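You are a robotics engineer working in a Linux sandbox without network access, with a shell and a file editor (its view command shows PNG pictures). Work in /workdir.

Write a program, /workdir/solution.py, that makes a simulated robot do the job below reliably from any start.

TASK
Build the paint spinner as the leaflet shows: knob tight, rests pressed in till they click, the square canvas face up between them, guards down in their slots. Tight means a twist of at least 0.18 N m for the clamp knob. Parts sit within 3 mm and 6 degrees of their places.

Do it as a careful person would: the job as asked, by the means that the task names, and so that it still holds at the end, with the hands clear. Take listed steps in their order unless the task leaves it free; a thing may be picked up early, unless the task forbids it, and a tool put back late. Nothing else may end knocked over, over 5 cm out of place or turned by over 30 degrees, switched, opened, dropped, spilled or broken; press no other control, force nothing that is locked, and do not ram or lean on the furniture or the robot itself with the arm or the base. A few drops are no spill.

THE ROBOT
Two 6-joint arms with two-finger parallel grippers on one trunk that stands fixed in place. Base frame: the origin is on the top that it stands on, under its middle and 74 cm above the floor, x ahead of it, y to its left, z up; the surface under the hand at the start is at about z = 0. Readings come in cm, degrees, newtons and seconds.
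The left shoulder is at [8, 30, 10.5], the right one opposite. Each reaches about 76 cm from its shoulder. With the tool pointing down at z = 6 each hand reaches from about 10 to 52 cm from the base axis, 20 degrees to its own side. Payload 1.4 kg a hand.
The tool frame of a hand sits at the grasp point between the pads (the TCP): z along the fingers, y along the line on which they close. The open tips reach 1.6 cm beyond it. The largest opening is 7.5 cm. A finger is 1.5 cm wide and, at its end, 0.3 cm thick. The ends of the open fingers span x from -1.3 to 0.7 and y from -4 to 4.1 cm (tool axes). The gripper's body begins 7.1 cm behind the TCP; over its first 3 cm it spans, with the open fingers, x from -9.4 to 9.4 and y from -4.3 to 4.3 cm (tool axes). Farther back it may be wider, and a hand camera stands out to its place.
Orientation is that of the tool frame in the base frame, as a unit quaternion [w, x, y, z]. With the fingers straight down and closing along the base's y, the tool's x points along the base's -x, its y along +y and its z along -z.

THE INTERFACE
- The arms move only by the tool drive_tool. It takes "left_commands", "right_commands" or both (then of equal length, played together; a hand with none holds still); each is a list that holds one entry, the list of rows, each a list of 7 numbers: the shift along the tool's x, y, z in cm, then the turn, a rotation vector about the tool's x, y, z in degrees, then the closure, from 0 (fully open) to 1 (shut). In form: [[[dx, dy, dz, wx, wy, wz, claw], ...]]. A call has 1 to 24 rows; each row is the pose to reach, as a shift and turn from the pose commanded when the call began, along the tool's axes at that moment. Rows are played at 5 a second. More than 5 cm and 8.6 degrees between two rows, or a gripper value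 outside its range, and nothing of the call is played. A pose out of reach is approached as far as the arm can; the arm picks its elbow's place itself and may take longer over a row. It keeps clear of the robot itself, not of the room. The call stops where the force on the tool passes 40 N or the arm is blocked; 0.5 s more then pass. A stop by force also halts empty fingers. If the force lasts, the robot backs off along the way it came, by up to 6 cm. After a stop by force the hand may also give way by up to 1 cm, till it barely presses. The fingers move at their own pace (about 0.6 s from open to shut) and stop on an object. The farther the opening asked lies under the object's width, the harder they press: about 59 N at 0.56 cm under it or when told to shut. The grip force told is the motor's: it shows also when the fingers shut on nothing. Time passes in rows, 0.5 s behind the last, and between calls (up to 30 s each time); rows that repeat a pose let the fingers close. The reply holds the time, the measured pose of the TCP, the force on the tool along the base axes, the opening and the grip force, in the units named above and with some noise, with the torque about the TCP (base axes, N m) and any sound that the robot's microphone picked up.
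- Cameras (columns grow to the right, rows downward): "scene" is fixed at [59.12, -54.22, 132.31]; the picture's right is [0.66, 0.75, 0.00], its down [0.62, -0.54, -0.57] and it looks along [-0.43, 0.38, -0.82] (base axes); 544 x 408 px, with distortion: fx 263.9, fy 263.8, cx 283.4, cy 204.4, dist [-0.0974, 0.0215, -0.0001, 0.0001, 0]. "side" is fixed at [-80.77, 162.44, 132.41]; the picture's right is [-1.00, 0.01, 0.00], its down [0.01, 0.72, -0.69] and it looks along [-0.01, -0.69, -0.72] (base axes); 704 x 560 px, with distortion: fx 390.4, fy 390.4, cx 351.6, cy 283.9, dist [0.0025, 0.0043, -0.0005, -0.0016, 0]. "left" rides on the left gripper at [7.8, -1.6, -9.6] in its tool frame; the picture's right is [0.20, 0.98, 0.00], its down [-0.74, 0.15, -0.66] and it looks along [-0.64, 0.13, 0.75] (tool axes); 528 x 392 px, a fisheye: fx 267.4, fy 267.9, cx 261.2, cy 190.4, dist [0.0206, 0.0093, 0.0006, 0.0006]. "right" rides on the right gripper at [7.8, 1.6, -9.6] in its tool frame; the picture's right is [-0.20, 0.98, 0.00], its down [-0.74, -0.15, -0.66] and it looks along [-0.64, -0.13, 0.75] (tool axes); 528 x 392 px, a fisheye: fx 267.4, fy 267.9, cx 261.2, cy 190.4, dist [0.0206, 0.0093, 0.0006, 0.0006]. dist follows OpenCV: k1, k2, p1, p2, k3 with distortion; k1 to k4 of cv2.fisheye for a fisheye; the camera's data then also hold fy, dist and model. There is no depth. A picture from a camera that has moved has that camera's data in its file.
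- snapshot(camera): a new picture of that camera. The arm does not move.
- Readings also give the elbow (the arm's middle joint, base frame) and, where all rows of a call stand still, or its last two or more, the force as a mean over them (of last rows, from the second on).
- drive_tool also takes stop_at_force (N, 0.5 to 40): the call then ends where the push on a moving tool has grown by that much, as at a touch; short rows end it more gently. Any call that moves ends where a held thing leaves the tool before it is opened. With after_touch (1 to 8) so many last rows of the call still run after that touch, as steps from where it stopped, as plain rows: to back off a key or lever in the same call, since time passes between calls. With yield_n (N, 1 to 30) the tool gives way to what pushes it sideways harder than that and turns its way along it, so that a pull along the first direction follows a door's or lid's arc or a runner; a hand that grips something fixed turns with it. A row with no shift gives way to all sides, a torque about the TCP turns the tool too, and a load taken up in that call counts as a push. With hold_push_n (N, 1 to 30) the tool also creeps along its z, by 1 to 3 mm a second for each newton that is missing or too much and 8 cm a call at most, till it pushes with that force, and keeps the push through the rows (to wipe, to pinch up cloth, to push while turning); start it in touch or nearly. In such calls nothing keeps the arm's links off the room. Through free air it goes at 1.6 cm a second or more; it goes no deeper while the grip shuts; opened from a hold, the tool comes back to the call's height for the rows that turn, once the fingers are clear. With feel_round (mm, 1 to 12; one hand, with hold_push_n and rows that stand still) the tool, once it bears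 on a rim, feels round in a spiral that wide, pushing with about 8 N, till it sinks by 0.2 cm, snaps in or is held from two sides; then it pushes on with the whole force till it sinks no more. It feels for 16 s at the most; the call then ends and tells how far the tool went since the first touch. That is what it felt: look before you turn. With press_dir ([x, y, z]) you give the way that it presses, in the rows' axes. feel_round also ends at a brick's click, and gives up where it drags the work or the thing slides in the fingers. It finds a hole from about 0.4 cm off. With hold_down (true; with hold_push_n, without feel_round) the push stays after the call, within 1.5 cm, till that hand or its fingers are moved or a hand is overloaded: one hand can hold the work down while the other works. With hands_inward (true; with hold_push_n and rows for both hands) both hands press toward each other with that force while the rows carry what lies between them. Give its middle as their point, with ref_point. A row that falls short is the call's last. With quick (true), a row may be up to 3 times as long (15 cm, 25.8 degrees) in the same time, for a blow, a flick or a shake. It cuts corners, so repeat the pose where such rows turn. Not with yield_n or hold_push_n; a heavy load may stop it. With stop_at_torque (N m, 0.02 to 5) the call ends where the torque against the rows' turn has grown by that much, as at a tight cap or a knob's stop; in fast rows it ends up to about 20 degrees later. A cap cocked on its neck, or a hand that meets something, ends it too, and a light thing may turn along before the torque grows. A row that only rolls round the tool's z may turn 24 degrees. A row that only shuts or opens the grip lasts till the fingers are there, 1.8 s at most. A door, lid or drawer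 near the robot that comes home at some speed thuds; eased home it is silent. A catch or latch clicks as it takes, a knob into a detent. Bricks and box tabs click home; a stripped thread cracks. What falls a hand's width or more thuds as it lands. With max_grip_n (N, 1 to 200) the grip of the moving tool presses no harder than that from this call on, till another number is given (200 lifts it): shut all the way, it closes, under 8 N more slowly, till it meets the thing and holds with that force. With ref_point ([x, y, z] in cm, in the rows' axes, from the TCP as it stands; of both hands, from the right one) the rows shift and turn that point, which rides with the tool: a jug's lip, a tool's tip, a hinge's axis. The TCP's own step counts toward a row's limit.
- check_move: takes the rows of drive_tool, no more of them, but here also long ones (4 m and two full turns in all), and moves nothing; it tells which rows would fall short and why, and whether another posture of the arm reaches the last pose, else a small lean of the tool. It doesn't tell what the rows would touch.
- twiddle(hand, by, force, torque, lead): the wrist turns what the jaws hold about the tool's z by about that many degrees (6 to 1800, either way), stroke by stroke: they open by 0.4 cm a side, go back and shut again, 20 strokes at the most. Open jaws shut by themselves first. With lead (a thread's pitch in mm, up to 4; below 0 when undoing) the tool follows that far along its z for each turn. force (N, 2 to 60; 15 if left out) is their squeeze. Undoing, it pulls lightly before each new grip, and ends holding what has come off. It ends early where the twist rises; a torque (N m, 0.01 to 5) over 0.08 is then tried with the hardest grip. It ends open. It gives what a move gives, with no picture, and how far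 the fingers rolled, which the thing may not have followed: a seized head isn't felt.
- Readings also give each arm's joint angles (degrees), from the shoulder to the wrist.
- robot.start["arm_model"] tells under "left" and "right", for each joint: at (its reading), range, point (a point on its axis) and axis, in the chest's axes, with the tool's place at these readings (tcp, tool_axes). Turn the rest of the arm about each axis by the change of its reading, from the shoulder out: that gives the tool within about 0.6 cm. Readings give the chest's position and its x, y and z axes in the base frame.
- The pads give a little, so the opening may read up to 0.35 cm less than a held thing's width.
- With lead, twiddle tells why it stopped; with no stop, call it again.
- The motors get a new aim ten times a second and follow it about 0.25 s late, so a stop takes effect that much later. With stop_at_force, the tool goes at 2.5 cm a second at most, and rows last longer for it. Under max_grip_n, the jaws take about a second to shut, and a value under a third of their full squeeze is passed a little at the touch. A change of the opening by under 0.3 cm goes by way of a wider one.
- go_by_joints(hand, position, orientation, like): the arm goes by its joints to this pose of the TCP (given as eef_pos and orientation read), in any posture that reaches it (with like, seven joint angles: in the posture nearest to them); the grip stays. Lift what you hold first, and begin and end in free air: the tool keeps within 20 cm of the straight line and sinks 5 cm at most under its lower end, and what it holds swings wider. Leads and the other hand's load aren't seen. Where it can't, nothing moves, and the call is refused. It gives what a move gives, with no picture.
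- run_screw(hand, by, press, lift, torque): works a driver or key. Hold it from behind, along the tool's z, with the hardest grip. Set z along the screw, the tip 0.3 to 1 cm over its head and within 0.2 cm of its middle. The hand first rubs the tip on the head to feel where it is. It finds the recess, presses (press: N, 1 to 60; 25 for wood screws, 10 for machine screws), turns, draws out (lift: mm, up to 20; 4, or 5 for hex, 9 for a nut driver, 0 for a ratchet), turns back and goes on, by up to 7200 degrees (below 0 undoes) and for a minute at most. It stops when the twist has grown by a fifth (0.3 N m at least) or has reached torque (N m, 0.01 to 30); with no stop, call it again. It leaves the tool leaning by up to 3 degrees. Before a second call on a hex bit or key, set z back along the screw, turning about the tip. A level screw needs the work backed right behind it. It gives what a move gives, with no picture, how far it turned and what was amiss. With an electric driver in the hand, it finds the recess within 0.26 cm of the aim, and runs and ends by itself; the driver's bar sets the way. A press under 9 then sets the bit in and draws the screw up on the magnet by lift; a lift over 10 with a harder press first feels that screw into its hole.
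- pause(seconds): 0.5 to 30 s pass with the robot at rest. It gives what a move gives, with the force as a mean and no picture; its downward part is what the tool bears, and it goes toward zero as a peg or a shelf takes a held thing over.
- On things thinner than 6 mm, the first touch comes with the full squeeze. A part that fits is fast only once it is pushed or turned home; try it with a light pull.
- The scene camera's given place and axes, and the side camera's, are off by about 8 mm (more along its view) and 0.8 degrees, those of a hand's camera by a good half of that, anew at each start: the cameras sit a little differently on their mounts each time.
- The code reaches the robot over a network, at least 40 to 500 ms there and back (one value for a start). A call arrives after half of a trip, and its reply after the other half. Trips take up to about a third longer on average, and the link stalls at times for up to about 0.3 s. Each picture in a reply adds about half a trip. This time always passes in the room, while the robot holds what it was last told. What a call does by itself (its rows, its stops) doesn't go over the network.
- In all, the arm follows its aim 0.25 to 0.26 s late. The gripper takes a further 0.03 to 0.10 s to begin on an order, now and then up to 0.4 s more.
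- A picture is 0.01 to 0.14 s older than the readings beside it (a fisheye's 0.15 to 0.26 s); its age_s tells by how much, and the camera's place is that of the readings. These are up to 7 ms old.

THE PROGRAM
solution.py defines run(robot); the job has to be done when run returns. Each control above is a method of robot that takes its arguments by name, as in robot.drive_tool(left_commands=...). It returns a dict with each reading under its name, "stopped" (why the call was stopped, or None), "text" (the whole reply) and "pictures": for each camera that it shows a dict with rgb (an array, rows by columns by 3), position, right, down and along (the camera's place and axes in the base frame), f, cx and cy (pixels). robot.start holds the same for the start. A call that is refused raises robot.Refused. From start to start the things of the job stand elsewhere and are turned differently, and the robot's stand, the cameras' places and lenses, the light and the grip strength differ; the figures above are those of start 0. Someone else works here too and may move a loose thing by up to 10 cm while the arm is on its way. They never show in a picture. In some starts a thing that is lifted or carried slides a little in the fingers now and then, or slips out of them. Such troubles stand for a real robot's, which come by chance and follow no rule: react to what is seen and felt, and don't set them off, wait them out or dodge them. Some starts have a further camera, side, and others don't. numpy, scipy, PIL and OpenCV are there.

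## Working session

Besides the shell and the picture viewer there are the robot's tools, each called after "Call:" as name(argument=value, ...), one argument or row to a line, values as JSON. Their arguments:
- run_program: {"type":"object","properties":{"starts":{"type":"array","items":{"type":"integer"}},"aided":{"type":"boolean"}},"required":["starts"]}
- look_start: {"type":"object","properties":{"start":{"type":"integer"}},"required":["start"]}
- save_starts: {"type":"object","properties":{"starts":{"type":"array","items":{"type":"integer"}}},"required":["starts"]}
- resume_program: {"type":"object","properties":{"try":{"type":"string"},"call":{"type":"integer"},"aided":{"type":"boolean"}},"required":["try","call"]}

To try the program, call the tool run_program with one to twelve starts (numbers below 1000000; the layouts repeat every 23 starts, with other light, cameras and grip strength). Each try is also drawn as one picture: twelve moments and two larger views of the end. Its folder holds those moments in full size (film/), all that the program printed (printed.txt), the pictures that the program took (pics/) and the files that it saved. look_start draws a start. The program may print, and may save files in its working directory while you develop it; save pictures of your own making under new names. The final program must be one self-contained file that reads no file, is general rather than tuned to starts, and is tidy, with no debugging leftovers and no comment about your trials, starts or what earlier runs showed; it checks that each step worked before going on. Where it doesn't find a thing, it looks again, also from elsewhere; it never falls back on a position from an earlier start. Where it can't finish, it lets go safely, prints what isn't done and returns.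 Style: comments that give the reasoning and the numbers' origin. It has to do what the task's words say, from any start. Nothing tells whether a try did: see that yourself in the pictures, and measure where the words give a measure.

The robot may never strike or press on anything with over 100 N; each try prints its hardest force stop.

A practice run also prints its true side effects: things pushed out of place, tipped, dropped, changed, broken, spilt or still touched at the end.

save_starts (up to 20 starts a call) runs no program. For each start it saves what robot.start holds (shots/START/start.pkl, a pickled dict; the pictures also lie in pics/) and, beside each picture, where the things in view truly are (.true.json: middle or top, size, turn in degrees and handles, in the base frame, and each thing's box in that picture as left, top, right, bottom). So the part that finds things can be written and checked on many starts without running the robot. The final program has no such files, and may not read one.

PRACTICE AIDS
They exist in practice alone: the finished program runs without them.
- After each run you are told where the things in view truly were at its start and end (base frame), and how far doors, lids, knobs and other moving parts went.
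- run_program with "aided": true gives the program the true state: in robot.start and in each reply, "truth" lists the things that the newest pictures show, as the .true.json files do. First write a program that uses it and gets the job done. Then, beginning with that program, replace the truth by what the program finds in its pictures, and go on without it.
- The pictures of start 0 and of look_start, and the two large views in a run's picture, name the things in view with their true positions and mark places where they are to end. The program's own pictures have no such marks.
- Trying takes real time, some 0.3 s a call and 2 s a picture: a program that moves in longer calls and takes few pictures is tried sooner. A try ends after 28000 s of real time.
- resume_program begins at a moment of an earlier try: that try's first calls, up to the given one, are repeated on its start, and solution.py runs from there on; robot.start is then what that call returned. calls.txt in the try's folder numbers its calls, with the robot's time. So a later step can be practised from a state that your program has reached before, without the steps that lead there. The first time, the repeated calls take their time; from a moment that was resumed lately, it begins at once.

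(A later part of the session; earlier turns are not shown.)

```bash
cd /workdir; wc -l dev/src/*.py; cat dev/src/60_*.py
```

```text
   229 dev/src/10_geom.py
   373 dev/src/20_arm.py
   276 dev/src/30_view.py
   289 dev/src/40_parts.py
   406 dev/src/50_bench.py
   466 dev/src/60_hands.py
   507 dev/src/70_build.py
  2546 total

# ---------------------------------------------------------------- handling

# The last 2.8 cm of a finger's gripping face, as points (x, z) of the tool frame.
PAD = grid(np.arange(-3, 0.56, 0.05), np.arange(-1.2, 1.61, 0.05))
PAD = PAD[PAD[:, 0] > -0.72 - 0.89 * (1.4 - PAD[:, 1]).clip(0)]
# How far the fingers reach down a part's sides: to 1.5 mm and more above its underside.
BITE = {BEARING: 0.66, SPACER: 1.1, HUB: 1.9, BLACK_ARM: 0.95, ORANGE_ARM: 0.95, KNOB: 1.4, REST: 1.25, GUARD: 2.6}
# From how far the hand comes in, and goes out, along its fingers.
APPROACH = {CANVAS: 4.6, GUARD: 4.0}
# The height of the point that meets the pin or the hole first.
MOUTH = {ORANGE_ARM: 0.6, REST: -0.9}


def symmetries(kind):
    return turn(2, np.arange(0, 360, 15 if kind.is_round else 360 / kind.turns))


def side_grasps(kind, leans=range(-84, 91, 6)):
    """Tool poses that grip a part across its y axis, and what speaks against each. The tool may
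    lean about that axis, since the wrist's stop rules out an upright tool far from the shoulder."""
    options = []
    # An arm is held beside its notch, where the other arm is to lie, best with the notch in view.
    places = {0: 0} if kind.is_round else {3: 0, 4.5: 0.4, 6.2: 1, 7.5: 2, -3.4: 1.5, -5.5: 2, -7.4: 3}
    if kind is GUARD:
        places = {x: (x / 7) ** 2 for x in np.arange(-9.6, 9.7, 1.6)}
    for lean in leans:
        tool = hand_down(0, lean)
        pad = PAD @ tool[:3, [0, 2]].T
        low = pad[:, 2].min()
        offset = [-pad[pad[:, 2] < low + BITE[kind], 0].mean(), 0, kind.size[2] - BITE[kind] - low]
        if kind.is_round and not -36 <= lean <= 48:
            offset = kind.middle - place(tool, [-0.15, 0, 1.6 - 0.22 * kind.size[0]])
        options += [(shift([x, 0, 0]) @ shift(offset) @ tool, cost + ((lean - 6) / (45 if kind is GUARD else 22)) ** 2)
                    for x, cost in places.items()]
    tools, costs = map(np.array, zip(*options))
    return kind.size[1], tools, tools, tools, costs


def face_grasps(kind):
    """A disc that stands on its rim may also be gripped by its two faces."""
    around, side = grid(range(0, 360, 15), [-90, 90]).T
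    tools = shift(kind.middle) @ turn(2, around) @ turn(0, side) @ shift([0.15, 0, -1.1])
    return kind.size[2], tools, tools, tools, np.zeros(len(tools))


def all_grasps(thing, by_faces):
    """The width gripped, the tool's poses before the grip, in it and after it, and the costs."""
    if thing.kind is CANVAS:
        return canvas_grasps()
    if by_faces:
        return face_grasps(thing.kind)
    return side_grasps(thing.kind, range(-180, 180, 10)) if tilt(thing.pose) > 60 else side_grasps(thing.kind)


def canvas_grasps():
    """The canvas is wider than the hand opens, so it is gripped by its thickness, beside the middle
    of an edge, where a rest will be. Near the bench the hand has to dip; the canvas then tips by as
    much when the fingers shut. Where it has to dip over the rests too, the far edge is set down first."""
    options = []
    for side, (along, slant), roll, dip, last_dip in itertools.product(
            (-1, 1), [(4, -15), (4, 0), (4.2, 15), (4.6, 30), (5.1, 45)], (-90, 90), range(4, 25, 4), (0, 2.5, 5, 8)):
        at = upright([-5.1, side * along, 0.9], -side * slant)
        taking, holding, leaving = (at @ hand_down(0, 90 - d) @ turn(2, roll) @ shift([0.6, 0, -0.3]) for d in (dip, 0, last_dip))
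        rests = place(leaving @ inverse(holding) @ symmetries(CANVAS), [6.35, 0, 0])
        options.append((taking, holding, shift(-rests[:, 2].min() * UP) @ leaving, (dip / 12) ** 2 + (last_dip / 4) ** 2))
    return CANVAS.size[2], *map(np.array, zip(*options))


class Seat:
    """Where a part may end: `places` in the frame of the bench under its `carrier` (a built-in thing, or else
    the base), what speaks against each, and the `depth` that it slides down from where it first meets it."""

    def __init__(self, bench, carrier, places, depth, costs=0.0, is_final=True):
        self.bench, self.carrier, self.places, self.depth = bench, carrier, places.reshape(-1, 4, 4), depth
        self.costs, self.is_final = np.zeros(len(self.places)) + costs, is_final

    @property
    def frame(self):
        return flattened(self.carrier.pose) if self.carrier else self.bench.base


class Hold:
    """How a part is to be taken and where to, and then how it sits in the hand. `taking`, `holding` and
    `leaving` are the tool's poses relative to the part before the grip, in it and after it."""

    def __init__(self, arm, thing, source, grasp, opening, way_out, seat, spot, cost):
        self.arm, self.thing, self.kind, self.source = arm, thing, thing.kind, source
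        self.width, self.taking, self.holding, self.leaving = grasp
        self.opening, self.way_out, self.seat, self.spot, self.cost = opening, way_out, seat, spot, cost
        self.in_tool = inverse(self.holding)
        self.in_camera = inverse(arm.mount()) @ self.in_tool
        self.mouth, self.misses = MOUTH.get(self.kind, 0) * UP, -1

    @property
    def pose(self):
        return self.arm.tool() @ self.in_tool

    @property
    def solid(self):
        return Solid(self.pose @ shift(self.kind.middle), self.kind.size / 2 + 0.1)

    @property
    def goal(self):
        """The part's pose when the fingers are to open."""
        return self.seat.frame @ self.spot @ self.leaving @ inverse(self.holding)

    @property
    def height(self):
        return place(self.pose, self.mouth)[2] - place(self.goal, self.mouth)[2]
< truncated lines 172-258 >
..., [view], spread, screens, 0.62 if kind is GUARD_FACE else 0.8)
        # One picture tells little of the distance, so the part is slid along the line of sight to its known height.
        sight = place(pose, kind.middle) - view.eye
        if slant > 1:
            pose = shift(sight * (place(hold.source, kind.middle) - view.eye - sight)[2] / sight[2]) @ pose
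        note('sight', kind.name, score, pose[:3, 3] - hold.source[:3, 3])
        if score < (0.36 if kind is HUB_BODY else 0.28):
            raise Lost(f"the {kind.name} is no longer where it was")
        hold.source = pose

    def reach_for(self, hold):
        """Brings the fingers round a part, steering by the hand's own camera."""
        arm, kind = hold.arm, hold.kind
        tool = hold.source @ hold.taking
        arm.travel(arm.joints_for(tool @ shift(-APPROACH.get(kind, 3.0) * UP)), hold.opening, 3, [arm.joints_for(tool)])
        arm.accept_position()
        self.sight_loose(hold, 0.5)
        for _ in range(3):
            tool = hold.source @ hold.taking
            if arm.straight(tool, 0.7, 3, stop_at_force=22):
                raise Trouble(f"the fingers meet something beside the {kind.name}")
            arm.settle(tool, UP, 0.1, 2)
            self.sight_loose(hold, 0.25)
            miss = place(inverse(hold.source) @ arm.tool(), UP) - place(hold.taking, UP)
            if norm(miss * [0.4 if kind is GUARD else 1, 1, 1]) < 0.25:
                break

    def drag(self, hold):
        """Presses the shut fingertips on a part and draws it along; their pads hold better than the ground does."""
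        arm = hold.arm
        for way in (0 * UP, hold.way_out):
            arm.straight(shift(way) @ arm.tool(arm.aim), 0.4, 2, hold_push_n=4, press_dir=arm.down)
            note('drag', sense(arm), arm.tool()[:3, 3], [t['centre'] for t in REC.last_truth if t['name'] == TN[hold.kind.name]])
        arm.forget_command()
        self.put(hold.thing, shift(hold.way_out) @ hold.source)
        arm.retreat(0, 3)

    def take(self, hold):
        arm, kind = hold.arm, hold.kind
        found = inverse(hold.source) @ arm.tool()
        if kind is CANVAS:
            arm.straight(shift(-8 * hold.taking[2, 2] * UP) @ arm.tool(arm.aim), 0.4, 2, 0, max_grip_n=10)
        if abs(arm.grip(0, 50) - hold.width + 0.1) > 0.4:
            raise Lost(f"the fingers shut to {arm.width} cm on the {kind.name}")
        # The pads centre the part and square it between them; along them it stays as it was found.
        off = untwist(inverse(hold.taking) @ found) * [1, 0, 1, 0, 1, 0]
        hold.in_tool = inverse(hold.holding @ twist(off))
        hold.in_camera = inverse(arm.mount()) @ hold.in_tool
        note('gripped', arm.width, off)
        self.put(hold.thing, None)
        hold.thing.is_built_in = False
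        balls = kind.balls()
        arm.load = np.c_[place(hold.in_tool, balls[:, :3]), balls[:, 3]]
        arm.straight(shift(hold.way_out) @ arm.tool(arm.aim), 0.8, 1)
        self.check_grip(hold)

    @staticmethod
    def check_grip(hold):
        if abs(hold.arm.width - hold.width + 0.1) > min(0.4, hold.width / 2):
            raise Lost(f"the {hold.kind.name} has slipped from the fingers")

    def look_at_base(self, arm, screens=()):
        """A picture from this hand and one from the other."""
        return [self.anchored(each.look(), screens) for each in (arm, arm.other)]

    def anchored(self, view, screens=()):
        """Sets a picture's camera pose right by the marks on the tray or, where they are hidden, by the posts."""
        sighting = sight_base(view, self.base)
        if not sighting:
            guess = guess_base(view)
            sighting = guess is not None and sight_base(view, flattened(guess), (1, 0.5), 7)
        if sighting:
            seen, doubt, is_firm = view.pose @ sighting.seen, 0.04, sighting.marks >= 7
        else:
            screens = [*screens, *self.screens(("post", "rim")), view.arm.other]
            shown = (trace(POSTS, self.base, view, 1, screens) or [0])[-1]
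            seen, score = best_of(POSTS, around(self.base, 0.8), [view], [0.25, 0.25, 0.15, 0.2, 0.2, 0.4], screens,
                                  0.55 if shown > 0.3 else -1)
            doubt, is_firm = 0.08, shown > 0.4 and score > 0.6
            note('anchor posts', view.arm.hand, shown, score)
            if shown < 0.08 or score < 0.5:
                view.doubt = 0.22
                return view
        off = place(seen, MARK_POINTS) - place(self.base, MARK_POINTS)
        note('anchor', view.arm.hand, sighting.marks if sighting else 0, off.mean(0))
        if norm(off[:, :2]).max() > 0.9 and is_firm:
            self.move_base(seen)
        view.pose, view.doubt = self.base @ inverse(seen) @ view.pose, doubt
        return view

    def post_watcher(self, hold, anew=False):
        """Puts the free hand where its camera sees the held part past the other hand, and from another side
        than that does or, `anew`, than it did itself. It should see the tray's marks or the posts as well."""
        arm, is_guard = hold.arm.other, hold.kind is GUARD
        points = place(shift(-UP) @ hold.pose, grid([-10.8, 10.8], [0], [-1, 1, 4, 8, 12]) if is_guard
                       else self.rng.permutation(hold.kind.balls())[:16, :3])
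        middle, screens = points.mean(0), self.screens() + [hold.arm]
        q, cameras = self.camera_postures(arm, middle, 24, 50, width=1.1 if is_guard else 0.45)
        q, cameras = np.vstack([arm.q, q]), np.vstack([[arm.tool() @ arm.mount()], cameras])
        sights = cameras[:, :3, 3] - middle
        merit = (2 * self.would_show(arm, cameras, points, screens).mean(1) - norm(sights) / 40
                 - np.abs(q - arm.q).max(1) / 600 - 2 * ramp(hold.arm.gap_to(*arm.balls(q)), 8, 3))
        sights = unit(sights)
        if is_guard:
            posts = place(hold.goal, grid([-13, -9.9, 9.9, 13], [-1.8, 1.8], [3, 6.4]))
            merit += (1.5 * ramp(np.abs(sights @ hold.goal[:3, 1]), 0.1, 0.45)
                      + 2 * self.would_show(arm, cameras, posts, screens).mean(1))
        else:
            marks = place(self.base, MARK_POINTS)
            sharp = ramp(self.sharpness(self.narrow_view[arm], cameras, marks), 2.5, 5)
            merit += (norm(np.cross(sights, unit((hold.arm.tool() @ hold.arm.mount())[:3, 3] - middle))) - 0.7 * sights[:, 2] ** 2
                      + 1.2 * (sharp * self.would_show(arm, cameras, marks, screens)).mean(1))
        merit[0] += 0.35
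        merit -= anew * ramp(sights @ sights[0], 0.8, 1)
        if merit.argmax():
            arm.travel(q[merit.argmax()], 0.5, 3)

    def fit_built(self, thing, pose, views, screens, reach=0.45):
        """Fits a built-in part that may have shifted or turned a little from `pose`."""
        kind = close_up(thing.kind)
        screens = [*screens, *self.screens(kind.name), *(self.solids[other.name] for other in self.built(KNOB, REST)
                                                         if other is not thing)]
        spread = [0.25, 0.25, *([0.04, 0.3, 0.3] if " arm" in kind.name else [0.2, 1, 1]), 0.01 if kind.is_round else 5]
        return best_of(kind, around(pose, reach), views, spread, screens, 0.55 if reach else -1)

    def sight_held(self, hold, views):
        """Measures how the part sits in the hand; views[0] is that hand's own."""
        kind, start = close_up(hold.kind), views[0].pose @ hold.in_camera
        screens = self.screens() + [hold.arm]
        if kind is GUARD_FACE:
            # A guard may have slid, or swung about the pads.
            pads = shift(place(inverse(hold.in_tool), 0 * UP))
            starts = along(start, 1.2)[:, None] @ pads @ turn(1, [0, -7, 7]) @ inverse(pads)
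            pose, score = best_of(kind, starts.reshape(-1, 4, 4), views, [0.7, 0.25, 0.4, 0.7, 4, 0.7], screens, 0.62)
        else:
            across = np.abs(hold.in_tool[1, :3])
            spread = np.r_[0.25 - 0.12 * across, 1 + 3 * across] * [1, 1, 1, 1, 1, 0.01 if kind.is_round else 1]
            pose, score = fit_part(kind, start, views, spread, (8, 5, 3, 2, 1.5), screens)
        note('held', kind.name, score, untwist(inverse(start) @ pose), rel(self, pose), tell(hold.kind))
        hold.in_camera, hold.in_tool = inverse(views[0].pose) @ pose, inverse(hold.arm.tool()) @ pose
        return score

    def bring(self, hold, height):
        """Moves the held part through free air till its mouth is exactly over its place."""
        hold.arm.straight(hold.tool_at(height), 0.7, 3)
        hold.arm.settle(hold.tool_at(height), place(hold.in_tool, hold.mouth), 0.05)

    def slide(self, hold, height, step=0.4, **options):
        """Takes the held part straight down or up."""
        arm = hold.arm
        tool = arm.tool(arm.aim)
        way = place(hold.goal, hold.mouth) + height * UP - place(tool @ hold.in_tool, hold.mouth)
        stopped = arm.straight(shift(way) @ tool, step, 2, **options)
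        note('slide', height, rel(self, hold.pose), sense(arm), tell(hold.kind))
        return stopped

    def move_cross(self, move):
        """Notes that the cross has moved, with all that is on it."""
        for thing in self.built(BLACK_ARM, ORANGE_ARM, KNOB, REST, CANVAS):
            self.put(thing, move @ thing.pose)

    def spin(self, angle):
        axis = shift(self.built(ORANGE_ARM)[0].pose[:3, 3])
        self.move_cross(axis @ turn(2, angle) @ inverse(axis))

    def sight_cross(self, views, screens=()):
        """Follows the cross, which spins at a touch. The arm laid last shows best. The one under it
        lies square to it but for 2 degrees of play."""
        arms = self.built(ORANGE_ARM, BLACK_ARM) * (not self.built(CANVAS))
        for upper in arms[:1]:
            best, best_score = upper.pose, 0.3
            for angle in sorted(range(-88, 89, 8), key=abs):
                pose, score = self.fit_built(upper, upper.pose @ turn(2, angle), views, screens, 0 if angle else 0.45)
                if score - abs(angle) / 600 > best_score and norm((pose - self.base)[:2, 3]) < 0.9:
                    best, best_score = pose, score
                if best_score > 0.7 or self.left.is_busy or self.right.is_busy:
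                    break
            note('cross', best_score, rel(self, best), tell(upper.kind))
            self.move_cross(flattened(best) @ inverse(flattened(upper.pose)))
        for lower in arms[1:]:
            square = min(arms[0].pose @ turn(2, [90, 270]), key=lambda pose: np.abs(pose - lower.pose).sum())
            pose, score = self.fit_built(lower, square, views, screens, 0)
            off = untwist(inverse(square) @ pose)
            note('lower', score, rel(self, pose), tell(lower.kind))
            is_likely = score > 0.3 and norm(off[:2]) < 0.4 and abs(off[5]) < 3.5
            self.put(lower, shift(ARM_Z * UP) @ flattened(pose if is_likely else square))
        for rest in self.built(REST):
            self.put(rest, min(self.holes(), key=lambda hole: norm(hole[2][:3, 3] - rest.middle))[2])

    def holes(self):
        """The four places for rests: the arm, the turn to its end, and the pose there with x pointing outward."""
        return [(thing, end, flattened(thing.pose) @ turn(2, end) @ shift([HOLE_AT, 0, KNOB_Z]))
                for thing in self.built(ORANGE_ARM, BLACK_ARM) for end in (0, 180)]

    def carry(self, hold):
        """Carries the part over its place and posts the other hand to watch."""
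        arm = hold.arm
        arm.travel(arm.joints_for(hold.tool_at(hold.seat.depth + 2.5)), None, 2, [arm.joints_for(hold.tool_at(0))])
        self.check_grip(hold)
        arm.accept_position()
        if hold.seat.is_final and not arm.other.is_busy:
            self.post_watcher(hold)

    def aim(self, hold):
        """Measures where the held part is, and the cross if it goes there. A hand that holds the cross
        sees little, so the other then goes by its own picture alone, which shows both."""
        is_alone = hold.arm.other.is_busy
        views = [hold.arm.look()] if is_alone else self.look_at_base(hold.arm, [hold.solid])
        self.sight_held(hold, views)
        if hold.seat.carrier and (is_alone or hold.height > hold.seat.depth + 1.3):
            self.sight_cross(views, [hold.arm, hold.solid])

    def hover(self, hold, gap=0.3):
        """Brings the part to `gap` over where it first meets its seat, measuring twice on the way. After
        two misses the measure is likely to be off again, so the part is aimed 2.5 mm to one side after another."""
        hold.misses += 1
        for height in (1.8 * gap, gap):
            self.aim(hold)
            hold.in_tool = hold.in_tool @ shift(place(turn(2, 120 * hold.misses), [0.25 * (hold.misses > 1), 0, 0]))
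            self.bring(hold, hold.seat.depth + height)

    @staticmethod
    def feel(hold):
        """Has a part that bears on a rim feel round for its way in. Returns whether it sank."""
        arm, before = hold.arm, hold.height
        arm.send(np.array([arm.command] * 2), hold_push_n=7, feel_round=4, press_dir=arm.down)
        arm.forget_command()
        note('felt', hold.height - before, sense(arm), tell(hold.kind))
        return hold.height < before - 0.3

    def insert(self, hold):
        """Lowers the part into its seat. It first goes 5.5 mm in, which makes about 8 N if it bears on the rim
        instead. Arm and fingers give by more than their readings tell, so cameras and force judge which it is."""
        depth = hold.seat.depth
        for _ in range(5):
            self.hover(hold)
            self.slide(hold, depth - 0.55)
            self.aim(hold)
            is_free = hold.height < depth - 0.3 and hold.arm.force[2] < 4.5
            for _ in range(3):
                if not (is_free or self.feel(hold) or hold.height < 0.25):
                    break
                self.slide(hold, -0.35, stop_at_force=12)
                if hold.height < 0.25:
                    return hold.arm.ease()
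                is_free = False
            self.slide(hold, depth + 2, 0.7)
            hold.arm.accept_position()
        raise Trouble(f"the {hold.kind.name} does not go into its place")

    def set_down(self, hold):
        self.slide(hold, -0.25, 0.6, stop_at_force=10)
        hold.arm.ease()

    def let_go(self, hold):
        arm, kind = hold.arm, hold.kind
        arm.grip(hold.width + 1.2)
        arm.load = NO_LOAD
        self.put(hold.thing, hold.seat.frame @ hold.spot)
        arm.retreat(APPROACH.get(kind, 3.0))

    def put_back(self, hold):
        """Returns a part that is in the hand to where it was taken from."""
        hold.seat = Seat(self, None, inverse(self.base) @ hold.source, hold.way_out[2] - 2.5, is_final=False)
        hold.spot, hold.leaving = hold.seat.places[0], hold.taking
        hold.arm.travel(hold.arm.joints_for(hold.tool_at(hold.way_out[2])), None, 2)
        self.bring(hold, hold.way_out[2] - 1)
        self.set_down(hold)
        self.let_go(hold)
```

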